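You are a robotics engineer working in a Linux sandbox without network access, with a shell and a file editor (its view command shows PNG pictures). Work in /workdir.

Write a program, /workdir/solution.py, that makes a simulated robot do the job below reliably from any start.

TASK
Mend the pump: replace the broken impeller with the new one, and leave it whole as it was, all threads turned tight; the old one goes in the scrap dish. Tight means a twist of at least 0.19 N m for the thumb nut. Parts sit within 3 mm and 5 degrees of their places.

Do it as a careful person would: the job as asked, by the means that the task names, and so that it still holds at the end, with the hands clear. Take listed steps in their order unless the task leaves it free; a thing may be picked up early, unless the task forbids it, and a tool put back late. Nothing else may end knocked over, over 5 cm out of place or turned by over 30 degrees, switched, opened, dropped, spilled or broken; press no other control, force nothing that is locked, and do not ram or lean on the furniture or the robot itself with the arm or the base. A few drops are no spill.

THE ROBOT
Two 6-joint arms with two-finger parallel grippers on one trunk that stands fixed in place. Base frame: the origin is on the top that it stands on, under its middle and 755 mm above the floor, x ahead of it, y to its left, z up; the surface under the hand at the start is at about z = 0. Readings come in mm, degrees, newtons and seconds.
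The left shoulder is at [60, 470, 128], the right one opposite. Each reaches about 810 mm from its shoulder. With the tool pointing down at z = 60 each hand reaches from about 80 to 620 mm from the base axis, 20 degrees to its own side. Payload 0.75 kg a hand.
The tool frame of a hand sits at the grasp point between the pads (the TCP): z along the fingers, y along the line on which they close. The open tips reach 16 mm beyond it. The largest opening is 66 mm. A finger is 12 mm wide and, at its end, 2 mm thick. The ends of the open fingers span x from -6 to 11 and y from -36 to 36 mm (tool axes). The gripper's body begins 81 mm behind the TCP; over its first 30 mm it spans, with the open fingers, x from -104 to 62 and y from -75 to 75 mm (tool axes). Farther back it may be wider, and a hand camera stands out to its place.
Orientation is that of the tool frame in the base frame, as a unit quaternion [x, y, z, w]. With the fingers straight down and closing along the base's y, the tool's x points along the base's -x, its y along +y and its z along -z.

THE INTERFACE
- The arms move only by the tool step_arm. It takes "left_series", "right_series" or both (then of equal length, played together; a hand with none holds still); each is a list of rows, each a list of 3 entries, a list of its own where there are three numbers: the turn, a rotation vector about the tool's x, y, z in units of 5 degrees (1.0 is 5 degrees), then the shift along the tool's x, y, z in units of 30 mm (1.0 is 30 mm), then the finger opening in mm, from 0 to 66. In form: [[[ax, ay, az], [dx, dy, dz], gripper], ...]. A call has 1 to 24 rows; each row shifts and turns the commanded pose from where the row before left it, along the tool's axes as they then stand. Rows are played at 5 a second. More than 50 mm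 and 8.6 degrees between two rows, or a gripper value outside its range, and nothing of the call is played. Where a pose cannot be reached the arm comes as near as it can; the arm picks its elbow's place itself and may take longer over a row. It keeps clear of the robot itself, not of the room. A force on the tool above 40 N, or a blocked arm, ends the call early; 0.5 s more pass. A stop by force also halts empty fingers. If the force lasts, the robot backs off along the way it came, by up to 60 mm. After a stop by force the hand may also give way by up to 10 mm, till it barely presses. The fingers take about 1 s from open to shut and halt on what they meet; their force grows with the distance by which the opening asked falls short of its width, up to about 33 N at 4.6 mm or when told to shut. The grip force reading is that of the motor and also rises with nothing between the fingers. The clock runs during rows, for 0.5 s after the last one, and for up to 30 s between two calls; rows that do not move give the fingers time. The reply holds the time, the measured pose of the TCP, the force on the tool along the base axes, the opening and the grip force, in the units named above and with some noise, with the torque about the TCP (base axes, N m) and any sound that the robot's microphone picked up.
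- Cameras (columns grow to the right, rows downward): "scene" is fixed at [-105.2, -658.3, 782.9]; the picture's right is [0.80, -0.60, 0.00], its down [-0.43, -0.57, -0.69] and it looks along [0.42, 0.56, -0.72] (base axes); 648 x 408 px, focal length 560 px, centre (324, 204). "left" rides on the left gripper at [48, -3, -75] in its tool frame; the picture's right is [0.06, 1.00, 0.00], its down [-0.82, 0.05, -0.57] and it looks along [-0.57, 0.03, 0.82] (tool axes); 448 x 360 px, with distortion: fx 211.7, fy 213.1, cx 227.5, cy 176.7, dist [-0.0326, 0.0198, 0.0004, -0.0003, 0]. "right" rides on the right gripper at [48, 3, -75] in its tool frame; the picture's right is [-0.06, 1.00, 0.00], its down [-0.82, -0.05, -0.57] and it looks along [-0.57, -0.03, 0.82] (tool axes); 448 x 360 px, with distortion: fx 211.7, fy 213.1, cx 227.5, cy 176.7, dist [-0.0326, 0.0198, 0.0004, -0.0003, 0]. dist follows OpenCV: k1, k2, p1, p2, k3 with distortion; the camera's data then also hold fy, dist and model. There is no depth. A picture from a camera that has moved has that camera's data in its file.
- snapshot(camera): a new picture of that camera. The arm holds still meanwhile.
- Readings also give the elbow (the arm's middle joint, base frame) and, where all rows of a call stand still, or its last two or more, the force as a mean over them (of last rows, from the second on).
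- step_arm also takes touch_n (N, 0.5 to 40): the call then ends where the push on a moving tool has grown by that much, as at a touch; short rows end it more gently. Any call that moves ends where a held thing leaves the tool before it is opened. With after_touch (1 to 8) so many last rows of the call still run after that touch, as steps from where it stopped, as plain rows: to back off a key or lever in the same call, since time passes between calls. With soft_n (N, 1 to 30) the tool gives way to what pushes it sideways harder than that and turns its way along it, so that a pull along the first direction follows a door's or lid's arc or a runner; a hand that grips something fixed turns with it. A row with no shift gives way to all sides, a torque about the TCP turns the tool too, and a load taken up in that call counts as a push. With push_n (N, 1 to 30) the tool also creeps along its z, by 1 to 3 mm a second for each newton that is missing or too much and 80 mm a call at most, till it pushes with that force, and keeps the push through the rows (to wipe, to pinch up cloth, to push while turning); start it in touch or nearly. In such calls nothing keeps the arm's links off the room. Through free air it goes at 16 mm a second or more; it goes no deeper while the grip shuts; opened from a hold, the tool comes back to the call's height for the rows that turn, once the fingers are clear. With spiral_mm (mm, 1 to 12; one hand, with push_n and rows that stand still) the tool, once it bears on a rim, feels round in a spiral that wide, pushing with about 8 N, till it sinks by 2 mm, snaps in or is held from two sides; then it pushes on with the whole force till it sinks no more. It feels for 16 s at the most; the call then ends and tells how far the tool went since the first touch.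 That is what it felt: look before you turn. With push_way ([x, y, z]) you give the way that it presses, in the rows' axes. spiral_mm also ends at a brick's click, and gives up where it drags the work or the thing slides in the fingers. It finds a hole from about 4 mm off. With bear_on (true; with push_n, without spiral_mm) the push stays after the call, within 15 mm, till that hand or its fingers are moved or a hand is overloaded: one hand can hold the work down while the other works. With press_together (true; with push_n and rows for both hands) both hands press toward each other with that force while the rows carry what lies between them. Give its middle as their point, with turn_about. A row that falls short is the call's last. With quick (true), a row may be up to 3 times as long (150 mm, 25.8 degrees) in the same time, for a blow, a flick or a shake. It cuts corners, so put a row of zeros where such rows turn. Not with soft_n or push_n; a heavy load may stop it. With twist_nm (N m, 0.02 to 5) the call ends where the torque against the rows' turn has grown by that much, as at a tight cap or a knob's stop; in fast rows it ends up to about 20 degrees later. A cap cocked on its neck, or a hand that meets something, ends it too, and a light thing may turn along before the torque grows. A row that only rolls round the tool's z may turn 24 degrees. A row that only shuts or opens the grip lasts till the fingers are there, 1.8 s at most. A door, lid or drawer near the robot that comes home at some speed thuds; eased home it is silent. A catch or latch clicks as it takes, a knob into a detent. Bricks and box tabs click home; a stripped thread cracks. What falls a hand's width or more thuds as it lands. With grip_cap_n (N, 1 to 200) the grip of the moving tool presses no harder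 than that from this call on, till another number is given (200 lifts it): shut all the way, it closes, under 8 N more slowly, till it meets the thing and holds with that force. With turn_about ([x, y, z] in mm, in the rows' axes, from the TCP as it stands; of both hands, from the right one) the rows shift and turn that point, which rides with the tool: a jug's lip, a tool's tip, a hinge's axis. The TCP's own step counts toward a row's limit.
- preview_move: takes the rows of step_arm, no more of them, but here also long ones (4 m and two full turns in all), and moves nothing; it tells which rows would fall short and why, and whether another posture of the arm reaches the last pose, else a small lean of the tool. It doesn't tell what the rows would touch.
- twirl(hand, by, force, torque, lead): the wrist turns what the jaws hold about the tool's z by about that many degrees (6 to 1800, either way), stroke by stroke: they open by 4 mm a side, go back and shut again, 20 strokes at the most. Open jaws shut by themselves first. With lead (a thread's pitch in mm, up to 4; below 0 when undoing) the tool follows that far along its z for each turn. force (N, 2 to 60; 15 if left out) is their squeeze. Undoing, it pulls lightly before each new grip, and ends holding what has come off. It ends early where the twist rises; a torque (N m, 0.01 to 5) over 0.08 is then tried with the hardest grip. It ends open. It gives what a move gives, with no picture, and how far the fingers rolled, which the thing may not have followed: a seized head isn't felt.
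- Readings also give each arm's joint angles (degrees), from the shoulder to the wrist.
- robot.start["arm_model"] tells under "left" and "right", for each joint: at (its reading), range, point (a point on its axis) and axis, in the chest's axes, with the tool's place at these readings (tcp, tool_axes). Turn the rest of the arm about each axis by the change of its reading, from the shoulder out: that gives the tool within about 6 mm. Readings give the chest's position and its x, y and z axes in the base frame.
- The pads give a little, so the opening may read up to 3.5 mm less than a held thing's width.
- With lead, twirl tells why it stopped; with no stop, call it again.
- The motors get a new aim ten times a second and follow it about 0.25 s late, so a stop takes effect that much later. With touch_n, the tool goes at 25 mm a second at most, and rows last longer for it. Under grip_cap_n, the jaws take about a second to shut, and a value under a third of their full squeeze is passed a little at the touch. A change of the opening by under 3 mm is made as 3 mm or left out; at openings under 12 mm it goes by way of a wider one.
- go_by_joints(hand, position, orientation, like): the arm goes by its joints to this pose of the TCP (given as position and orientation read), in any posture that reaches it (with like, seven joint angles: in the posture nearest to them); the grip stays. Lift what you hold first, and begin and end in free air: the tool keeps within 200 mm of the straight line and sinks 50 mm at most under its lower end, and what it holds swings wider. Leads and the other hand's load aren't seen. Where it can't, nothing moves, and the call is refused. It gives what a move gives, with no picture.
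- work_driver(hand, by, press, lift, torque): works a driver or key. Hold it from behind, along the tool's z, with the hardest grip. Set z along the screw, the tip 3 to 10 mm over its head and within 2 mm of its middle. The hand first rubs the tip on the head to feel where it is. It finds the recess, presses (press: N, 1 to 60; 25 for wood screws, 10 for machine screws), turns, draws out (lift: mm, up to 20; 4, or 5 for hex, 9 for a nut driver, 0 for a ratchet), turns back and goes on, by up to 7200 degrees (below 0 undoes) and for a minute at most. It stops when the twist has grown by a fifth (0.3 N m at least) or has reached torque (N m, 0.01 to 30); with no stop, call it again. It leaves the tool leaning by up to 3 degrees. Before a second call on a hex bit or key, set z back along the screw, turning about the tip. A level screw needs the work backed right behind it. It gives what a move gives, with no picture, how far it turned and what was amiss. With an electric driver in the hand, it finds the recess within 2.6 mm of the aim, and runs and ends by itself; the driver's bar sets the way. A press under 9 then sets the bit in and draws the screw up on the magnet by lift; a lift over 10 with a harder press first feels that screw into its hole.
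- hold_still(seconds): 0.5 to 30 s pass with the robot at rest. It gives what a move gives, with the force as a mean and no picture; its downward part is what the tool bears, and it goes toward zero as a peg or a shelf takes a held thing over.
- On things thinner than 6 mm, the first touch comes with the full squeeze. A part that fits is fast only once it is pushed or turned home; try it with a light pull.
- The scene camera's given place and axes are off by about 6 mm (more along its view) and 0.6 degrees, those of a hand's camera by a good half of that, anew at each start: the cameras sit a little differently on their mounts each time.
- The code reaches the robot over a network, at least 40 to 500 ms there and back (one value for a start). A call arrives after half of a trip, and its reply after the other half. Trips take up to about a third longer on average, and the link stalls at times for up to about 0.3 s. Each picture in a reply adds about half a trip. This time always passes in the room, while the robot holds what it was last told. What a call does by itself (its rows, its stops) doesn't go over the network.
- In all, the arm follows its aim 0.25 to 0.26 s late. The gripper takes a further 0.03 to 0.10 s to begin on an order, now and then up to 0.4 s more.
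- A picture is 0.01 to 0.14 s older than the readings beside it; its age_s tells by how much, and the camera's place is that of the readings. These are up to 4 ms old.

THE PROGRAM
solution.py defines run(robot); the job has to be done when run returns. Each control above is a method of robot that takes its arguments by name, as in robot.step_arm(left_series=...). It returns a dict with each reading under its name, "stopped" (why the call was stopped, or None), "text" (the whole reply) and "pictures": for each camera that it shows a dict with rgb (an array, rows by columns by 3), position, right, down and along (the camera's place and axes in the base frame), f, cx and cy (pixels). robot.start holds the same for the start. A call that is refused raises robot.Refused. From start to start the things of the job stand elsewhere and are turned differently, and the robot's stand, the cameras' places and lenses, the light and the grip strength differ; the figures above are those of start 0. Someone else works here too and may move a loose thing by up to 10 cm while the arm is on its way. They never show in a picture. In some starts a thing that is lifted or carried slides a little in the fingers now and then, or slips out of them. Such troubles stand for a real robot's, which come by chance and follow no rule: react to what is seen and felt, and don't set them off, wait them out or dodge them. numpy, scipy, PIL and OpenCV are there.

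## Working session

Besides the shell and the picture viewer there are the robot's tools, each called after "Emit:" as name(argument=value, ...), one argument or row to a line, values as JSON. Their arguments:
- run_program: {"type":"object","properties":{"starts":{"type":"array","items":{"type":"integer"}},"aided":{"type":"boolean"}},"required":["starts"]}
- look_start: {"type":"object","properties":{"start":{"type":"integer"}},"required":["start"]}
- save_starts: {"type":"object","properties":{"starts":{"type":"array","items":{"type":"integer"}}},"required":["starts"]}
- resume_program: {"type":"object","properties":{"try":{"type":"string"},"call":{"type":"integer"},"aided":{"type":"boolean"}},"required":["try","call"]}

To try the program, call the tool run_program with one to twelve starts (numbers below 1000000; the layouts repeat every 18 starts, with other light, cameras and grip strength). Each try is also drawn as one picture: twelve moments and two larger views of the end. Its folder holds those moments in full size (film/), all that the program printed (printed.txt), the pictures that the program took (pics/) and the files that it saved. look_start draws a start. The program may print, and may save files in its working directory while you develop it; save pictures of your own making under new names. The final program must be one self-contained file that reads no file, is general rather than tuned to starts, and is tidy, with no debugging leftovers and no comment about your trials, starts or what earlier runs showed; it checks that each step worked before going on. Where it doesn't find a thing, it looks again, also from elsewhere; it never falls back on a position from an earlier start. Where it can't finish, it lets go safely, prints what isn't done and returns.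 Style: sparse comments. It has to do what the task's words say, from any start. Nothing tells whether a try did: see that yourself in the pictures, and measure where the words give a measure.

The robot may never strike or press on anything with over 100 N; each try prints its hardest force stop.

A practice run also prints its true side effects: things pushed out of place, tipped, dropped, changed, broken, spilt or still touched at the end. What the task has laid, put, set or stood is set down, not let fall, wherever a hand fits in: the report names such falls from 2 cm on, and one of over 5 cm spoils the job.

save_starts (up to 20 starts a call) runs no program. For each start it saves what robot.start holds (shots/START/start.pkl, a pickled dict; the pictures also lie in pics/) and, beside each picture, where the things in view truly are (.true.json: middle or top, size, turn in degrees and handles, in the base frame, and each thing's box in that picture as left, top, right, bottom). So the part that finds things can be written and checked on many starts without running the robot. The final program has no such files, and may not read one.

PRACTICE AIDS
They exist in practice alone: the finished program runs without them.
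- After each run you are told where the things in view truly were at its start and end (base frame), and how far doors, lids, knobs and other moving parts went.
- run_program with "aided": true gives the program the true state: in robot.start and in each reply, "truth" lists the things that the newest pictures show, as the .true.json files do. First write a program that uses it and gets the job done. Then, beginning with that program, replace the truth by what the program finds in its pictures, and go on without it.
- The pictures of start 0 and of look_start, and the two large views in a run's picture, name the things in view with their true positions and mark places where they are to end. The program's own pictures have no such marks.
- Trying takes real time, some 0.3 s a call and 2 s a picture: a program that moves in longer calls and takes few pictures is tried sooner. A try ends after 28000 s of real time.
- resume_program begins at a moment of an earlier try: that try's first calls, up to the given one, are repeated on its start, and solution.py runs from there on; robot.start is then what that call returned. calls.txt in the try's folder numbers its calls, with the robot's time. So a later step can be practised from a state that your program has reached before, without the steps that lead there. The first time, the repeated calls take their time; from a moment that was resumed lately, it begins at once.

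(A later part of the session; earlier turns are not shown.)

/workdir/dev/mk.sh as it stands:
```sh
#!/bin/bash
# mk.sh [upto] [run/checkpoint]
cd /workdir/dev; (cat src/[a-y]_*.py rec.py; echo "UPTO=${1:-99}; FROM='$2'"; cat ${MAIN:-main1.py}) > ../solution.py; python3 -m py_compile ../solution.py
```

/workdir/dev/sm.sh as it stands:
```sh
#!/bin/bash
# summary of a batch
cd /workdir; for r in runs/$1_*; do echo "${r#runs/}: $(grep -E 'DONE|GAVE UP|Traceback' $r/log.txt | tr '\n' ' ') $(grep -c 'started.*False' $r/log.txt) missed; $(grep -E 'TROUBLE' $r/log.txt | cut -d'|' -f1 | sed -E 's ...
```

Emit:
run_program(
  starts=[124,125,126,127],
  aided=true,
)

```text
start 124: the program ran to its end; ended at 1475 s after 624 calls; force stops 0; side effects: none; picture: runs/027_start124/film.png
truly, at the start (base frame, mm): drain pump motor middle [328.0, -117.0, 52.0], turned -61.0 degrees; new impeller middle [246.0, 131.0, 16.0], turned 95.0 degrees; pump housing middle [326.0, -118.0, 90.0], turned -61.0 degrees; thumb nut middle [373.0, -92.0, 104.0], turned -61.0 degrees; thumb nut middle [286.0, -86.0, 104.0], turned -61.0 degrees; thumb nut middle [332.0, -169.0, 104.0], turned -61.0 degrees; pump scrap top [209.0, -344.0, 4.0], turned -51.0 degrees; scrap dish middle [209.0, -344.0, 15.0], turned -51.0 degrees; sparkling water jug middle [585.0, -460.0, 65.0], turned 0.0 degrees; drain pump leaflet middle [545.0, -100.0, 133.0], turned -90.0 degrees; juice jug middle [585.0, 260.0, 65.0], turned 0.0 degrees
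truly, at the end (base frame, mm): drain pump motor middle [327.0, -117.0, 52.0], turned -61.0 degrees; new impeller middle [246.0, 131.0, 16.0], turned 95.0 degrees; pump housing middle [290.0, -279.0, 34.0], turned 123.0 degrees; shaft cap middle [327.0, -117.0, 83.0], turned -61.0 degrees; thumb nut middle [359.0, -309.0, 8.0], turned -60.0 degrees; thumb nut middle [344.0, -369.0, 8.0], turned -70.0 degrees; thumb nut middle [398.0, -404.0, 8.0], turned -78.0 degrees; broken impeller middle [327.0, -117.0, 66.0], turned -61.0 degrees; pump scrap top [206.0, -346.0, 4.0], turned -51.0 degrees; scrap dish middle [206.0, -346.0, 15.0], turned -51.0 degrees; sparkling water jug middle [585.0, -460.0, 65.0], turned 0.0 degrees; juice jug middle [585.0, 260.0, 65.0], turned 0.0 degrees; pump spares tray middle [271.0, 137.0, 8.0], turned -89.0 degrees
Trouble: the housing was DROPPED
Trouble: the housing was DROPPED
Trouble: the housing can't be found
Trouble: the housing can't be found
Trouble: the housing can't be found

start 125: the program ran to its end; ended at 958 s after 481 calls; force stops 0; side effects: none; picture: runs/027_start125/film.png
truly, at the start (base frame, mm): drain pump motor middle [338.0, -140.0, 52.0], turned -119.0 degrees; new impeller middle [309.0, 132.0, 16.0], turned 74.0 degrees; pump housing middle [336.0, -139.0, 90.0], turned -119.0 degrees; thumb nut middle [383.0, -165.0, 104.0], turned -119.0 degrees; thumb nut middle [341.0, -88.0, 104.0], turned -119.0 degrees; thumb nut middle [296.0, -170.0, 104.0], turned -119.0 degrees; pump scrap top [277.0, -325.0, 4.0], turned -88.0 degrees; scrap dish middle [277.0, -325.0, 15.0], turned -88.0 degrees; juice jug middle [635.0, 260.0, 65.0], turned 0.0 degrees; large fountain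 tier middle [60.0, -140.0, 16.0], turned -81.0 degrees; sparkling water jug middle [635.0, -460.0, 65.0], turned 0.0 degrees; pump spares tray middle [325.0, 150.0, 8.0], turned -90.0 degrees
truly, at the end (base frame, mm): drain pump motor middle [337.0, -140.0, 52.0], turned -119.0 degrees; new impeller middle [309.0, 132.0, 16.0], turned 74.0 degrees; pump housing middle [452.0, -265.0, 35.0], turned -3.0 degrees; shaft cap middle [337.0, -140.0, 83.0], turned -119.0 degrees; thumb nut middle [398.0, -395.0, 8.0], turned -121.0 degrees; thumb nut middle [358.0, -439.0, 8.0], turned -128.0 degrees; thumb nut middle [298.0, -462.0, 8.0], turned -132.0 degrees; broken impeller middle [337.0, -140.0, 66.0], turned -119.0 degrees; pump scrap top [276.0, -325.0, 4.0], turned -88.0 degrees; scrap dish middle [276.0, -325.0, 15.0], turned -88.0 degrees; sparkling water jug middle [635.0, -460.0, 65.0], turned 0.0 degrees; juice jug middle [635.0, 260.0, 65.0], turned 0.0 degrees; pump spares tray middle [325.0, 150.0, 8.0], turned -90.0 degrees
Trouble: the housing was DROPPED
Trouble: the housing couldn't be gripped
Trouble: the housing couldn't be gripped
Trouble: the housing couldn't be gripped

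start 126: the program ran to its end; ended at 1209 s after 604 calls; force stops 0; side effects: none; picture: runs/027_start126/film.png
truly, at the start (base frame, mm): drain pump motor middle [229.0, -112.0, 52.0], turned -79.0 degrees; new impeller middle [304.0, 140.0, 16.0], turned 155.0 degrees; pump housing middle [227.0, -112.0, 90.0], turned -79.0 degrees; thumb nut middle [280.0, -102.0, 104.0], turned -79.0 degrees; thumb nut middle [199.0, -69.0, 104.0], turned -79.0 degrees; thumb nut middle [216.0, -162.0, 104.0], turned -79.0 degrees; pump scrap top [252.0, -356.0, 4.0], turned -69.0 degrees; sparkling water jug middle [635.0, -460.0, 65.0], turned 0.0 degrees; scrap dish middle [252.0, -356.0, 15.0], turned -69.0 degrees; juice jug middle [635.0, 260.0, 65.0], turned 0.0 degrees; pump spares tray middle [325.0, 150.0, 8.0], turned -90.0 degrees
truly, at the end (base frame, mm): drain pump motor middle [233.0, -110.0, 52.0], turned -78.0 degrees; new impeller middle [305.0, 141.0, 16.0], turned 156.0 degrees; pump housing middle [239.0, 124.0, 44.0], turned 141.0 degrees; shaft cap middle [233.0, -110.0, 83.0], turned -78.0 degrees; thumb nut middle [395.0, -366.0, 8.0], turned -74.0 degrees; thumb nut middle [348.0, -259.0, 8.0], turned -99.0 degrees; thumb nut middle [375.0, -426.0, 8.0], turned -82.0 degrees; broken impeller middle [233.0, -110.0, 66.0], turned -78.0 degrees; pump scrap top [252.0, -356.0, 4.0], turned -69.0 degrees; scrap dish middle [252.0, -356.0, 15.0], turned -69.0 degrees; sparkling water jug middle [635.0, -460.0, 65.0], turned 0.0 degrees; juice jug middle [635.0, 260.0, 65.0], turned 0.0 degrees; pump spares tray middle [325.0, 150.0, 8.0], turned -90.0 degrees
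Trouble: the housing was DROPPED
Trouble: the housing was DROPPED
Trouble: the housing can't be found
Trouble: the housing can't be found
Trouble: the housing can't be found

start 127: the program ran to its end; ended at 1055 s after 526 calls; force stops 0; side effects: none; picture: runs/027_start127/film.png
truly, at the start (base frame, mm): drain pump motor middle [355.0, -94.0, 52.0], turned -84.0 degrees; new impeller middle [292.0, 149.0, 16.0], turned -147.0 degrees; pump housing middle [353.0, -94.0, 90.0], turned -84.0 degrees; thumb nut middle [407.0, -89.0, 104.0], turned -84.0 degrees; thumb nut middle [329.0, -49.0, 104.0], turned -84.0 degrees; thumb nut middle [338.0, -143.0, 104.0], turned -84.0 degrees; pump scrap top [243.0, -304.0, 4.0], turned -100.0 degrees; scrap dish middle [243.0, -304.0, 15.0], turned -100.0 degrees; pump spares tray middle [325.0, 150.0, 8.0], turned -90.0 degrees; drain pump leaflet middle [595.0, -100.0, 133.0], turned -90.0 degrees; sparkling water jug middle [635.0, -460.0, 65.0], turned 0.0 degrees; large fountain tier middle [60.0, -140.0, 16.0], turned -81.0 degrees
truly, at the end (base frame, mm): drain pump motor middle [359.0, -94.0, 52.0], turned -82.0 degrees; new impeller middle [292.0, 149.0, 16.0], turned -147.0 degrees; pump housing middle [357.0, -94.0, 90.0], turned -82.0 degrees; thumb nut middle [380.0, -321.0, 8.0], turned -62.0 degrees; thumb nut middle [358.0, -378.0, 8.0], turned -69.0 degrees; thumb nut middle [406.0, -420.0, 8.0], turned -80.0 degrees; pump scrap top [242.0, -304.0, 4.0], turned -101.0 degrees; scrap dish middle [242.0, -304.0, 15.0], turned -101.0 degrees; sparkling water jug middle [635.0, -460.0, 65.0], turned 0.0 degrees; juice jug middle [635.0, 260.0, 65.0], turned 0.0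 degrees; pump spares tray middle [325.0, 150.0, 8.0], turned -90.0 degrees
Trouble: the housing was DROPPED
Trouble: the housing couldn't be gripped
Trouble: the housing was DROPPED
Trouble: the housing was DROPPED
Trouble: the housing was DROPPED
```

```bash
cd /workdir; for s in 124 125 126 127; do echo "## $s"; grep -E "LOST|sweep|r housing|TROUBLE|pinch|take housing|lay |GAVE|DONE|Error" runs/027_start$s/log.txt | sed -E 's/\|Fz.*//; s/(LOST \[[^]]*\]).*(hou [^;]*).*/\1 \2/' | cut -c1-130 | awk 'NR<=19'; done
```

```text
## 124
274 499 r take housing [3.03 -0.24 65.27] 
278 509 r TROUBLE the housing was DROPPED 
279 509 r LOST [319.8 -357.3 154.2] hou 321 -284 34 -98 0
292 534 r housing False 
301 559 r sweep 0.75 [326. -290 0.] 0.65 [329. -290 0.] 0.63 [329. -293. 0.] 0.60 [326. -290 0.] 0.59 [326. -290 0.] 
311 585 r housing (array([327.24, -288.62, 0.13]), 0.3929276218466335) 
316 598 r take housing [2.98 -0.4 64.57] 
334 632 r housing (array([304.68, -496.59, -0.02]), 0.48469267591525955) 
339 645 r take housing [3.15 -0.45 64.56] 
341 653 r TROUBLE the housing was DROPPED 
342 653 r LOST [284.79 -61.87 192.09] hou 290 -279 34 123 128
351 671 r housing False 
360 696 r sweep 0.52 [472. -18. 0.] 0.48 [469. -15. 0.] 0.46 [466. 0 0.] 0.45 [469. -3. 0.] 0.44 [472. -18. 0.] 
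369 720 r housing False 
378 747 r housing False 
387 776 r housing False 
397 807 r sweep 0.12 [494. -306. 0.] 0.06 [503. -303. 0.] 0.03 [509. -309. 0.] 0.01 [393. -80 56.] 0.01 [509. -309. 0.] 
407 832 r housing False 
417 861 r housing False 
## 125
260 441 r take housing [2.83 -0.37 66.03] 
264 451 r TROUBLE the housing was DROPPED 
265 451 r LOST [370.5 -393.92 154.05] hou 452 -265 35 -3 140
278 473 r housing False 
287 498 r sweep 0.59 [468. -235. 0.] 0.59 [444. -268. 0.] 0.58 [471. -247. 0.] 0.57 [444. -265. 0.] 0.57 [444. -250 0.] 
297 521 r housing (array([447.96, -265.44, 31.48]), 40.11700062249875) 
297 521 r pinch housing 40.12 [436.39 -228.93 84.78] axis [0 0 -1.] [32.62 21.12 88.94 -1.82 68.86 -77.65] 
307 538 r take housing [38.82 0.39 52.14] 
310 546 r TROUBLE the housing couldn't be gripped 
319 564 r sweep 0.27 [376. -196. 56.] 0.24 [376. -196. 56.] 0.24 [388. -196. 56.] 0.23 [374. -196. 56.] 0.22 [376. -196. 56.] 
329 588 r housing False 
339 612 r housing False 
351 647 r housing False 
360 672 r housing False 
370 698 r sweep 0.75 [446. -252. 0.] 0.74 [476. -225. 0.] 0.73 [446. -264. 0.] 0.72 [467. -246. 0.] 0.72 [446. -273. 0.] 
380 720 r housing (array([448.06, -265.37, 31.15]), 40.05648424810235) 
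380 720 r pinch housing 40.06 [436.47 -228.92 84.48] axis [0 0 -1.] [32.62 21.15 88.95 -1.82 68.82 -77.71] 
390 738 r take housing [38.58 0.24 52.97] 
393 746 r TROUBLE the housing couldn't be gripped 
## 126
255 394 r take housing [3.29 0.74 64.74] 
261 406 r TROUBLE the housing was DROPPED 
262 406 r LOST [292.41 -531.8 94.56] hou 326 -545 34 -125 0
275 427 r housing (array([321.96, -549.74, -0.79]), 0.5949756607361245) 
280 438 r take housing [3.1 0.33 64.95] 
298 466 r housing (array([290.46, -530.47, -0.53]), 0.4301510827768427) 
303 477 r take housing [2.96 0.51 64.99] 
306 486 r TROUBLE the housing was DROPPED 
307 486 r LOST [203.29 -39.92 192.71] hou 239 124 44 141 90
316 500 r housing False 
325 522 r sweep 0.51 [102. -94. 0.] 0.51 [99. -88. 0.] 0.50 [120 -106. 0.] 0.50 [108. -100 0.] 0.49 [123. -127. 0.] 
335 544 r housing False 
344 566 r housing False 
353 589 r housing False 
362 612 r housing False 
374 643 r sweep 0.28 [509. -308. 0.] 0.23 [506. -308. 0.] 0.21 [512. -305. 0.] 0.20 [509. -308. 0.] 0.18 [512. -308. 0.] 
384 664 r housing False 
394 688 r housing False 
404 712 r housing False 
## 127
256 482 r take housing [2.68 -0.57 64.56] 
260 493 r TROUBLE the housing was DROPPED 
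261 493 r LOST [309.75 -390.39 136.31] hou 342 -339 45 -78 18
274 518 r housing False 
283 544 r sweep 0.77 [332. -334. 0.] 0.70 [332. -334. 0.] 0.70 [332. -334. 0.] 0.65 [311. -331. 0.] 0.63 [311. -337. 0.] 
292 568 r housing (array([328.67, -338.43, 13.31]), 18.317569633305915) 
292 568 r pinch housing 18.32 [335.02 -318.97 76.57] axis [0 0 -1.] [28.77 -1.02 122.01 -3.63 55.46 -42.16] 
302 589 r take housing [19.71 -0.8 63.8] 
304 595 r lay housing 0 0.11 lean -18 heading -100.0 [295. -485. 0.] 5.61 119 
323 635 r housing (array([298.51, -485.04, 2.02]), 0.1077309769326378) 
328 652 r take housing [3.14 -0.32 66.31] 
330 656 r TROUBLE the housing couldn't be gripped 
342 676 r housing False 
351 703 r sweep 0.76 [234. -469. 0.] 0.67 [234. -469. 0.] 0.65 [234. -469. 0.] 0.62 [234. -469. 0.] 0.60 [234. -469. 0.] 
360 727 r housing (array([232.09, -468.72, 1.64]), 0.20473262495282127) 
370 751 r take housing [3.67 0.49 67.28] 
388 789 r housing (array([293.69, -484.51, 1.69]), 0.07152364012541713) 
395 805 r take housing [2.59 0.32 67.04] 
397 810 r TROUBLE the housing was DROPPED 
```

```bash
cd /workdir/dev; ./mk.sh; cp -r src src_028
```

```text
(no output)
```

Emit:
run_program(
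  starts=[200,201,202,203,204,205,206,207,208,209,210,211],
)

```text
start 200: the program ran to its end; ended at 1390 s after 815 calls; force stops 0; side effects: none; picture: runs/028_start200/film.png
truly, at the start (base frame, mm): drain pump motor middle [299.0, -128.0, 52.0], turned -105.0 degrees; new impeller middle [275.0, 110.0, 16.0], turned -90.0 degrees; pump housing middle [297.0, -128.0, 90.0], turned -105.0 degrees; thumb nut middle [349.0, -142.0, 104.0], turned -105.0 degrees; thumb nut middle [290.0, -77.0, 104.0], turned -105.0 degrees; thumb nut middle [265.0, -168.0, 104.0], turned -105.0 degrees; pump scrap top [242.0, -351.0, 4.0], turned -87.0 degrees; juice jug middle [635.0, 260.0, 65.0], turned 0.0 degrees; scrap dish middle [242.0, -351.0, 15.0], turned -87.0 degrees; pump spares tray middle [325.0, 150.0, 8.0], turned -90.0 degrees; large fountain tier middle [60.0, -140.0, 16.0], turned -81.0 degrees
truly, at the end (base frame, mm): drain pump motor middle [301.0, -134.0, 52.0], turned -104.0 degrees; new impeller middle [301.0, -134.0, 66.0], turned 167.0 degrees; pump housing middle [299.0, -133.0, 90.0], turned -104.0 degrees; thumb nut middle [351.0, -146.0, 104.0], turned 1.0 degrees; thumb nut middle [291.0, -83.0, 104.0], turned 15.0 degrees; thumb nut middle [268.0, -175.0, 104.0], turned 4.0 degrees; broken impeller middle [238.0, -381.0, 14.0], turned -101.0 degrees; pump scrap top [242.0, -351.0, 4.0], turned -87.0 degrees; scrap dish middle [242.0, -351.0, 15.0], turned -87.0 degrees; sparkling water jug middle [635.0, -460.0, 65.0], turned 0.0 degrees; juice jug middle [635.0, 260.0, 65.0], turned 0.0 degrees; pump spares tray middle [325.0, 150.0, 8.0], turned -90.0 degrees

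start 201: the program ran to its end; ended at 1464 s after 802 calls; force stops 0; side effects: none; picture: runs/028_start201/film.png
truly, at the start (base frame, mm): drain pump motor middle [226.0, -130.0, 52.0], turned -94.0 degrees; new impeller middle [294.0, 134.0, 16.0], turned -9.0 degrees; pump housing middle [225.0, -130.0, 90.0], turned -94.0 degrees; thumb nut middle [278.0, -134.0, 104.0], turned -94.0 degrees; thumb nut middle [208.0, -82.0, 104.0], turned -94.0 degrees; thumb nut middle [201.0, -176.0, 104.0], turned -94.0 degrees; pump scrap top [268.0, -354.0, 4.0], turned -111.0 degrees; scrap dish middle [268.0, -354.0, 15.0], turned -111.0 degrees; juice jug middle [635.0, 260.0, 65.0], turned 0.0 degrees; large fountain tier middle [60.0, -140.0, 16.0], turned -81.0 degrees; pump spares tray middle [325.0, 150.0, 8.0], turned -90.0 degrees; sparkling water jug middle [635.0, -460.0, 65.0], turned 0.0 degrees
truly, at the end (base frame, mm): drain pump motor middle [227.0, -134.0, 52.0], turned -95.0 degrees; new impeller middle [227.0, -134.0, 66.0], turned -94.0 degrees; pump housing middle [225.0, -134.0, 90.0], turned -95.0 degrees; thumb nut middle [279.0, -139.0, 104.0], turned 11.0 degrees; thumb nut middle [209.0, -86.0, 104.0], turned 22.0 degrees; thumb nut middle [202.0, -180.0, 104.0], turned 19.0 degrees; broken impeller middle [270.0, -353.0, 14.0], turned -106.0 degrees; pump scrap top [268.0, -354.0, 4.0], turned -111.0 degrees; scrap dish middle [268.0, -354.0, 15.0], turned -111.0 degrees; sparkling water jug middle [635.0, -460.0, 65.0], turned 0.0 degrees; juice jug middle [635.0, 260.0, 65.0], turned 0.0 degrees; pump spares tray middle [325.0, 150.0, 8.0], turned -90.0 degrees

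start 202: the program ran to its end; ended at 1439 s after 833 calls; force stops 1, the hardest at 40 N; side effects: none; picture: runs/028_start202/film.png
truly, at the start (base frame, mm): drain pump motor middle [399.0, -138.0, 52.0], turned -91.0 degrees; new impeller middle [275.0, 110.0, 16.0], turned -90.0 degrees; pump housing middle [397.0, -138.0, 90.0], turned -91.0 degrees; shaft cap middle [399.0, -138.0, 83.0], turned -91.0 degrees; thumb nut middle [451.0, -139.0, 104.0], turned -91.0 degrees; thumb nut middle [378.0, -90.0, 104.0], turned -91.0 degrees; thumb nut middle [376.0, -184.0, 104.0], turned -91.0 degrees; broken impeller middle [399.0, -138.0, 66.0], turned -91.0 degrees; pump scrap top [251.0, -303.0, 4.0], turned -81.0 degrees; pump spares tray middle [325.0, 150.0, 8.0], turned -90.0 degrees; scrap dish middle [251.0, -303.0, 15.0], turned -81.0 degrees; drain pump leaflet middle [595.0, -100.0, 133.0], turned -90.0 degrees; large fountain tier middle [60.0, -140.0, 16.0], turned -81.0 degrees
truly, at the end (base frame, mm): drain pump motor middle [395.0, -139.0, 52.0], turned -90.0 degrees; new impeller middle [394.0, -139.0, 66.0], turned 178.0 degrees; pump housing middle [392.0, -140.0, 90.0], turned -90.0 degrees; shaft cap middle [395.0, -139.0, 83.0], turned -92.0 degrees; thumb nut middle [447.0, -139.0, 104.0], turned -117.0 degrees; thumb nut middle [373.0, -92.0, 104.0], turned 51.0 degrees; thumb nut middle [372.0, -186.0, 104.0], turned 32.0 degrees; broken impeller middle [255.0, -300.0, 14.0], turned -94.0 degrees; pump scrap top [252.0, -303.0, 4.0], turned -81.0 degrees; scrap dish middle [252.0, -303.0, 15.0], turned -81.0 degrees; sparkling water jug middle [635.0, -460.0, 65.0], turned 0.0 degrees; juice jug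 middle [635.0, 260.0, 65.0], turned 0.0 degrees; pump spares tray middle [325.0, 150.0, 8.0], turned -90.0 degrees
Trouble: the thumb nut couldn't be gripped

start 203: the program ran to its end; ended at 1416 s after 868 calls; force stops 1, the hardest at 40 N; side effects: none; picture: runs/028_start203/film.png
truly, at the start (base frame, mm): drain pump motor middle [406.0, -106.0, 52.0], turned -53.0 degrees; new impeller middle [355.0, 105.0, 16.0], turned -112.0 degrees; pump housing middle [405.0, -107.0, 90.0], turned -53.0 degrees; shaft cap middle [406.0, -106.0, 83.0], turned -53.0 degrees; thumb nut middle [448.0, -74.0, 104.0], turned -53.0 degrees; thumb nut middle [361.0, -81.0, 104.0], turned -53.0 degrees; thumb nut middle [417.0, -157.0, 104.0], turned -53.0 degrees; broken impeller middle [406.0, -106.0, 66.0], turned -53.0 degrees; pump scrap top [320.0, -304.0, 4.0], turned -102.0 degrees; scrap dish middle [320.0, -304.0, 15.0], turned -102.0 degrees; pump spares tray middle [375.0, 150.0, 8.0], turned -90.0 degrees; drain pump leaflet middle [645.0, -100.0, 133.0], turned -90.0 degrees; large fountain tier middle [110.0, -140.0, 16.0], turned -81.0 degrees; sparkling water jug middle [685.0, -460.0, 65.0], turned 0.0 degrees; juice jug middle [685.0, 260.0, 65.0], turned 0.0 degrees
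truly, at the end (base frame, mm): drain pump motor middle [399.0, -113.0, 52.0], turned -55.0 degrees; new impeller middle [399.0, -112.0, 66.0], turned 123.0 degrees; pump housing middle [397.0, -114.0, 90.0], turned -55.0 degrees; shaft cap middle [399.0, -113.0, 83.0], turned 54.0 degrees; thumb nut middle [442.0, -83.0, 104.0], turned 86.0 degrees; thumb nut middle [354.0, -86.0, 104.0], turned 49.0 degrees; thumb nut middle [407.0, -164.0, 104.0], turned 84.0 degrees; broken impeller middle [321.0, -305.0, 14.0], turned -105.0 degrees; pump scrap top [320.0, -304.0, 4.0], turned -102.0 degrees; scrap dish middle [320.0, -304.0, 15.0], turned -102.0 degrees; sparkling water jug middle [685.0, -460.0, 65.0], turned 0.0 degrees; pump spares tray middle [375.0, 150.0, 8.0], turned -90.0 degrees; juice jug middle [685.0, 260.0, 65.0], turned 0.0 degrees

start 204: the program ran to its end; ended at 1679 s after 1048 calls; force stops 0; side effects: none; picture: runs/028_start204/film.png
truly, at the start (base frame, mm): drain pump motor middle [360.0, -120.0, 52.0], turned -53.0 degrees; new impeller middle [275.0, 110.0, 16.0], turned -90.0 degrees; pump housing middle [358.0, -121.0, 90.0], turned -53.0 degrees; thumb nut middle [401.0, -88.0, 104.0], turned -53.0 degrees; thumb nut middle [313.0, -95.0, 104.0], turned -53.0 degrees; thumb nut middle [371.0, -170.0, 104.0], turned -53.0 degrees; pump scrap top [264.0, -334.0, 4.0], turned -96.0 degrees; scrap dish middle [264.0, -334.0, 15.0], turned -96.0 degrees; sparkling water jug middle [635.0, -460.0, 65.0], turned 0.0 degrees; juice jug middle [635.0, 260.0, 65.0], turned 0.0 degrees; drain pump leaflet middle [595.0, -100.0, 133.0], turned -90.0 degrees; pump spares tray middle [325.0, 150.0, 8.0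], turned -90.0 degrees
truly, at the end (base frame, mm): drain pump motor middle [365.0, -123.0, 52.0], turned -51.0 degrees; new impeller middle [365.0, -122.0, 66.0], turned -140.0 degrees; pump housing middle [363.0, -124.0, 90.0], turned -50.0 degrees; thumb nut middle [405.0, -90.0, 104.0], turned 51.0 degrees; thumb nut middle [318.0, -100.0, 104.0], turned -116.0 degrees; thumb nut middle [378.0, -173.0, 104.0], turned 85.0 degrees; broken impeller middle [267.0, -335.0, 14.0], turned -103.0 degrees; pump scrap top [264.0, -334.0, 4.0], turned -96.0 degrees; scrap dish middle [264.0, -334.0, 15.0], turned -96.0 degrees; sparkling water jug middle [635.0, -460.0, 65.0], turned 0.0 degrees; juice jug middle [635.0, 260.0, 65.0], turned 0.0 degrees; pump spares tray middle [325.0, 150.0, 8.0], turned -90.0 degrees

start 205: the program ran to its end; ended at 1526 s after 872 calls; force stops 0; side effects: none; picture: runs/028_start205/film.png
truly, at the start (base frame, mm): drain pump motor middle [360.0, -110.0, 52.0], turned -94.0 degrees; new impeller middle [291.0, 144.0, 16.0], turned -151.0 degrees; pump housing middle [358.0, -110.0, 90.0], turned -94.0 degrees; thumb nut middle [412.0, -114.0, 104.0], turned -94.0 degrees; thumb nut middle [342.0, -61.0, 104.0], turned -94.0 degrees; thumb nut middle [335.0, -155.0, 104.0], turned -94.0 degrees; pump scrap top [249.0, -330.0, 4.0], turned -99.0 degrees; scrap dish middle [249.0, -330.0, 15.0], turned -99.0 degrees; sparkling water jug middle [635.0, -460.0, 65.0], turned 0.0 degrees; juice jug middle [635.0, 260.0, 65.0], turned 0.0 degrees; pump spares tray middle [325.0, 150.0, 8.0], turned -90.0 degrees; drain pump leaflet middle [595.0, -100.0, 133.0], turned -90.0 degrees
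truly, at the end (base frame, mm): drain pump motor middle [357.0, -128.0, 52.0], turned -92.0 degrees; new impeller middle [357.0, -128.0, 66.0], turned 87.0 degrees; pump housing middle [354.0, -128.0, 90.0], turned -92.0 degrees; shaft cap middle [357.0, -128.0, 83.0], turned -75.0 degrees; thumb nut middle [409.0, -130.0, 104.0], turned 144.0 degrees; thumb nut middle [336.0, -80.0, 104.0], turned 10.0 degrees; thumb nut middle [333.0, -174.0, 104.0], turned 45.0 degrees; broken impeller middle [250.0, -332.0, 14.0], turned -103.0 degrees; pump scrap top [249.0, -330.0, 4.0], turned -99.0 degrees; scrap dish middle [249.0, -330.0, 15.0], turned -99.0 degrees; sparkling water jug middle [635.0, -460.0, 65.0], turned 0.0 degrees; juice jug middle [635.0, 260.0, 65.0], turned 0.0 degrees; pump spares tray middle [325.0, 150.0, 8.0], turned -90.0 degrees

start 206: the program ran to its end; ended at 1604 s after 866 calls; force stops 0; side effects: none; picture: runs/028_start206/film.png
truly, at the start (base frame, mm): drain pump motor middle [311.0, -109.0, 52.0], turned -131.0 degrees; new impeller middle [250.0, 99.0, 16.0], turned -12.0 degrees; pump housing middle [310.0, -108.0, 90.0], turned -131.0 degrees; thumb nut middle [350.0, -144.0, 104.0], turned -131.0 degrees; thumb nut middle [326.0, -59.0, 104.0], turned -131.0 degrees; thumb nut middle [263.0, -130.0, 104.0], turned -131.0 degrees; pump scrap top [218.0, -338.0, 4.0], turned -99.0 degrees; scrap dish middle [218.0, -338.0, 15.0], turned -99.0 degrees; juice jug middle [585.0, 260.0, 65.0], turned 0.0 degrees; sparkling water jug middle [585.0, -460.0, 65.0], turned 0.0 degrees; drain pump leaflet middle [545.0, -100.0, 133.0], turned -90.0 degrees
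truly, at the end (base frame, mm): drain pump motor middle [294.0, -127.0, 52.0], turned -131.0 degrees; new impeller middle [294.0, -127.0, 66.0], turned 48.0 degrees; pump housing middle [292.0, -126.0, 90.0], turned -131.0 degrees; thumb nut middle [333.0, -161.0, 104.0], turned 154.0 degrees; thumb nut middle [309.0, -77.0, 104.0], turned 12.0 degrees; thumb nut middle [247.0, -148.0, 104.0], turned 10.0 degrees; broken impeller middle [222.0, -336.0, 14.0], turned 175.0 degrees; pump scrap top [218.0, -338.0, 4.0], turned -99.0 degrees; sparkling water jug middle [585.0, -460.0, 65.0], turned 0.0 degrees; scrap dish middle [218.0, -338.0, 15.0], turned -99.0 degrees; pump spares tray middle [275.0, 150.0, 8.0], turned -90.0 degrees

start 207: the program ran to its end; ended at 1334 s after 807 calls; force stops 0; side effects: none; picture: runs/028_start207/film.png
truly, at the start (base frame, mm): drain pump motor middle [345.0, -124.0, 52.0], turned -40.0 degrees; new impeller middle [295.0, 135.0, 16.0], turned -178.0 degrees; pump housing middle [344.0, -126.0, 90.0], turned -40.0 degrees; thumb nut middle [379.0, -85.0, 104.0], turned -40.0 degrees; thumb nut middle [295.0, -110.0, 104.0], turned -40.0 degrees; thumb nut middle [367.0, -171.0, 104.0], turned -40.0 degrees; pump scrap top [254.0, -317.0, 4.0], turned -106.0 degrees; scrap dish middle [254.0, -317.0, 15.0], turned -106.0 degrees; sparkling water jug middle [619.0, -511.0, 65.0], turned 0.0 degrees; juice jug middle [635.0, 260.0, 65.0], turned 0.0 degrees; pump spares tray middle [324.0, 146.0, 8.0], turned -90.0 degrees; drain pump leaflet middle [595.0, -100.0, 133.0], turned -90.0 degrees
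truly, at the end (base frame, mm): drain pump motor middle [332.0, -140.0, 52.0], turned -40.0 degrees; new impeller middle [332.0, -140.0, 66.0], turned 141.0 degrees; pump housing middle [330.0, -141.0, 90.0], turned -40.0 degrees; thumb nut middle [365.0, -100.0, 104.0], turned 94.0 degrees; thumb nut middle [282.0, -126.0, 104.0], turned 74.0 degrees; thumb nut middle [354.0, -187.0, 104.0], turned 80.0 degrees; broken impeller middle [255.0, -315.0, 14.0], turned -8.0 degrees; scrap dish middle [254.0, -317.0, 15.0], turned -106.0 degrees; sparkling water jug middle [619.0, -511.0, 65.0], turned 0.0 degrees; juice jug middle [635.0, 260.0, 65.0], turned 0.0 degrees; pump spares tray middle [324.0, 146.0, 8.0], turned -90.0 degrees

start 208: the program ran to its end; ended at 1664 s after 928 calls; force stops 1, the hardest at 40 N; side effects: none; picture: runs/028_start208/film.png
truly, at the start (base frame, mm): drain pump motor middle [334.0, -107.0, 52.0], turned -80.0 degrees; new impeller middle [243.0, 151.0, 16.0], turned 32.0 degrees; pump housing middle [332.0, -108.0, 90.0], turned -80.0 degrees; thumb nut middle [385.0, -98.0, 104.0], turned -80.0 degrees; thumb nut middle [304.0, -65.0, 104.0], turned -80.0 degrees; thumb nut middle [320.0, -157.0, 104.0], turned -80.0 degrees; pump scrap top [196.0, -339.0, 4.0], turned -71.0 degrees; scrap dish middle [196.0, -339.0, 15.0], turned -71.0 degrees; drain pump leaflet middle [545.0, -100.0, 133.0], turned -90.0 degrees; sparkling water jug middle [585.0, -460.0, 65.0], turned 0.0 degrees; juice jug middle [585.0, 260.0, 65.0], turned 0.0 degrees; large fountain tier middle [10.0, -140.0, 16.0], turned -81.0 degrees
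truly, at the end (base frame, mm): drain pump motor middle [312.0, -135.0, 52.0], turned -82.0 degrees; new impeller middle [311.0, -134.0, 66.0], turned -79.0 degrees; pump housing middle [309.0, -135.0, 90.0], turned -81.0 degrees; thumb nut middle [363.0, -127.0, 104.0], turned 100.0 degrees; thumb nut middle [283.0, -91.0, 104.0], turned -29.0 degrees; thumb nut middle [297.0, -184.0, 104.0], turned -47.0 degrees; broken impeller middle [197.0, -339.0, 14.0], turned -92.0 degrees; pump scrap top [196.0, -339.0, 4.0], turned -71.0 degrees; sparkling water jug middle [585.0, -460.0, 65.0], turned 0.0 degrees; scrap dish middle [196.0, -339.0, 15.0], turned -71.0 degrees; juice jug middle [585.0, 260.0, 65.0], turned 0.0 degrees; pump spares tray middle [275.0, 150.0, 8.0], turned -90.0 degrees
Trouble: the thumb nut doesn't go on

start 209: the program ran to its end; ended at 1508 s after 818 calls; force stops 0; side effects: none; picture: runs/028_start209/film.png
truly, at the start (base frame, mm): drain pump motor middle [375.0, -140.0, 52.0], turned -66.0 degrees; new impeller middle [286.0, 102.0, 16.0], turned -36.0 degrees; pump housing middle [373.0, -141.0, 90.0], turned -66.0 degrees; thumb nut middle [422.0, -119.0, 104.0], turned -66.0 degrees; thumb nut middle [336.0, -106.0, 104.0], turned -66.0 degrees; thumb nut middle [373.0, -192.0, 104.0], turned -66.0 degrees; pump scrap top [227.0, -334.0, 4.0], turned -92.0 degrees; scrap dish middle [227.0, -334.0, 15.0], turned -92.0 degrees; juice jug middle [635.0, 260.0, 65.0], turned 0.0 degrees; pump spares tray middle [325.0, 150.0, 8.0], turned -90.0 degrees; large fountain tier middle [60.0, -140.0, 16.0], turned -81.0 degrees
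truly, at the end (base frame, mm): drain pump motor middle [382.0, -144.0, 52.0], turned -61.0 degrees; new impeller middle [382.0, -144.0, 66.0], turned -150.0 degrees; pump housing middle [380.0, -144.0, 90.0], turned -60.0 degrees; shaft cap middle [382.0, -144.0, 83.0], turned 31.0 degrees; thumb nut middle [427.0, -118.0, 104.0], turned 43.0 degrees; thumb nut middle [340.0, -113.0, 104.0], turned 53.0 degrees; thumb nut middle [386.0, -195.0, 104.0], turned 40.0 degrees; broken impeller middle [230.0, -332.0, 14.0], turned -97.0 degrees; pump scrap top [227.0, -334.0, 4.0], turned -92.0 degrees; scrap dish middle [227.0, -334.0, 15.0], turned -92.0 degrees; sparkling water jug middle [635.0, -460.0, 65.0], turned 0.0 degrees; juice jug middle [635.0, 260.0, 65.0], turned 0.0 degrees; pump spares tray middle [325.0, 150.0, 8.0], turned -90.0 degrees

start 210: the program ran to its end; ended at 1628 s after 1030 calls; force stops 1, the hardest at 40 N; side effects: none; picture: runs/028_start210/film.png
truly, at the start (base frame, mm): drain pump motor middle [336.0, -141.0, 52.0], turned -58.0 degrees; new impeller middle [233.0, 132.0, 16.0], turned -14.0 degrees; pump housing middle [334.0, -142.0, 90.0], turned -58.0 degrees; thumb nut middle [380.0, -113.0, 104.0], turned -58.0 degrees; thumb nut middle [292.0, -113.0, 104.0], turned -58.0 degrees; thumb nut middle [342.0, -192.0, 104.0], turned -58.0 degrees; pump scrap top [210.0, -331.0, 4.0], turned -98.0 degrees; scrap dish middle [210.0, -331.0, 15.0], turned -98.0 degrees; juice jug middle [585.0, 260.0, 65.0], turned 0.0 degrees; sparkling water jug middle [585.0, -460.0, 65.0], turned 0.0 degrees; drain pump leaflet middle [545.0, -100.0, 133.0], turned -90.0 degrees; pump spares tray middle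 [275.0, 150.0, 8.0], turned -90.0 degrees
truly, at the end (base frame, mm): drain pump motor middle [340.0, -153.0, 52.0], turned -55.0 degrees; new impeller middle [339.0, -154.0, 66.0], turned -57.0 degrees; pump housing middle [338.0, -155.0, 90.0], turned -55.0 degrees; thumb nut middle [382.0, -124.0, 104.0], turned 48.0 degrees; thumb nut middle [295.0, -127.0, 104.0], turned -128.0 degrees; thumb nut middle [348.0, -205.0, 104.0], turned 41.0 degrees; broken impeller middle [214.0, -330.0, 14.0], turned -95.0 degrees; pump scrap top [210.0, -331.0, 4.0], turned -98.0 degrees; sparkling water jug middle [585.0, -460.0, 65.0], turned 0.0 degrees; scrap dish middle [210.0, -331.0, 15.0], turned -98.0 degrees; juice jug middle [585.0, 260.0, 65.0], turned 0.0 degrees; pump spares tray middle [275.0, 150.0, 8.0], turned -90.0 degrees
Trouble: the housing slipped out
Trouble: the thumb nut doesn't go on

start 211: the program ran to its end; ended at 1725 s after 861 calls; force stops 0; side effects: none; picture: runs/028_start211/film.png
truly, at the start (base frame, mm): drain pump motor middle [276.0, -110.0, 52.0], turned -126.0 degrees; new impeller middle [275.0, 110.0, 16.0], turned -90.0 degrees; pump housing middle [275.0, -109.0, 90.0], turned -126.0 degrees; thumb nut middle [318.0, -141.0, 104.0], turned -126.0 degrees; thumb nut middle [286.0, -59.0, 104.0], turned -126.0 degrees; thumb nut middle [231.0, -135.0, 104.0], turned -126.0 degrees; pump scrap top [245.0, -338.0, 4.0], turned -88.0 degrees; scrap dish middle [245.0, -338.0, 15.0], turned -88.0 degrees; juice jug middle [635.0, 260.0, 65.0], turned 0.0 degrees; pump spares tray middle [325.0, 150.0, 8.0], turned -90.0 degrees; large fountain tier middle [60.0, -140.0, 16.0], turned -81.0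 degrees
truly, at the end (base frame, mm): drain pump motor middle [267.0, -131.0, 52.0], turned -123.0 degrees; new impeller middle [267.0, -131.0, 66.0], turned 56.0 degrees; pump housing middle [266.0, -130.0, 90.0], turned -123.0 degrees; thumb nut middle [311.0, -160.0, 104.0], turned 8.0 degrees; thumb nut middle [275.0, -80.0, 104.0], turned 23.0 degrees; thumb nut middle [223.0, -158.0, 104.0], turned 15.0 degrees; broken impeller middle [245.0, -338.0, 14.0], turned 169.0 degrees; pump scrap top [245.0, -338.0, 4.0], turned -88.0 degrees; scrap dish middle [245.0, -338.0, 15.0], turned -88.0 degrees; sparkling water jug middle [635.0, -460.0, 65.0], turned 0.0 degrees; pump spares tray middle [325.0, 150.0, 8.0], turned -90.0 degrees; juice jug middle [635.0, 260.0, 65.0], turned 0.0 degrees
```

```bash
cd /workdir; dev/sm.sh 028; grep -H "STOP" runs/028_*/log.txt | grep -v "twist\|torque\|sank\|snap" | cut -c6-170; grep -h twists runs/028_*/log.txt | sed -E 's/.*twists ([0-9.]+) \[.* ([-0-9.]+ [-0-9.]+)\].*/\1:\2/' | tr '\n' ';'; echo; grep -h "over seat" runs/028_*/log.txt | awk '{print $6}' | sort | uniq -c
```

```text
028_start200: DONE  0 missed; 
028_start201: DONE  0 missed; 
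028_start202: DONE  1 missed; 649 nut couldn't be gripped ;
028_start203: DONE  0 missed; 
028_start204: DONE  15 missed; 
028_start205: DONE  3 missed; 
028_start206: DONE  2 missed; 
028_start207: DONE  1 missed; 
028_start208: DONE  3 missed; 689 nut doesn't go on ;
028_start209: DONE  1 missed; 
028_start210: DONE  10 missed; 488 housing slipped out ;780 nut doesn't go on ;
028_start211: DONE  1 missed; 
028_start202/log.txt:370 623 r STOP stopped in row 1 (right hand): the force on the tool passed its limit at 40 N (the reading |Fz -2 Tz -0.01 w 18.2
028_start203/log.txt:629 1026 r STOP stopped in row 1 (right hand): the force on the tool passed its limit at 40 N (the reading |Fz -2 Tz -0.17 w 22.1
028_start208/log.txt:806 1452 r STOP stopped in row 2 (right hand): the force on the tool passed its limit at 40 N (the reading |Fz -4 Tz -0.04 w 22.1
028_start210/log.txt:488 772 r STOP stopped in row 4 (right hand): the held thing left the tool; the commanded pose is now the |Fz 2 Tz 0.02 w 0.0
028_start210/log.txt:545 868 r STOP stopped in row 14 (right hand): the force on the tool passed its limit at 40 N (the readin |Fz -6 Tz -0.03 w 22.4
0.3:0.33 0.42;0.31:0.34 0.37;0.3:0.39 0.43;0.3:0.31 0.35;0.31:0.36 0.5;0.3:0.34 0.4;0.34:0.43 0.42;0.33:0.37 0.45;0.33:0.36 0.44;0.32:0.4 0.4;0.31:0.31 0.38;0.35:0.39 0.38;0.33:0.35 0.37;0.32:0.35 0.36;0.3:0.37 0.48;610 1072 r twists 0.34 [0.35 0.41] |Fz 3 Tz 0.43 w 22.1;0.33:0.35 0.37;0.32:0.38 0.37;0.34:0.35 0.35;0.34:0.42 0.44;0.33:0.33 0.39;0.34:0.4 0.42;0.36:0.37 0.38;0.38:0.39 0.48;0.32:0.47 0.5;0.32:0.33 0.44;0.32:0.38 0.37;0.33:0.48 0.48;0.32:0.42 0.43;793 1467 r twists 0.32 [0.33 0.34] |Fz 2 Tz 0.33 w 22.1;0.35:0.36 0.41;0.34:0.37 0.36;0.32:0.37 0.42;0.32:0.42 0.43;736 1485 r twists 0.33 [0.35 0.35] |Fz 1 Tz 0.34 w 22.2;0.32:0.35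 0.44;
     13 broken
     24 housing
     12 new
     24 shaft
    145 thumb
```

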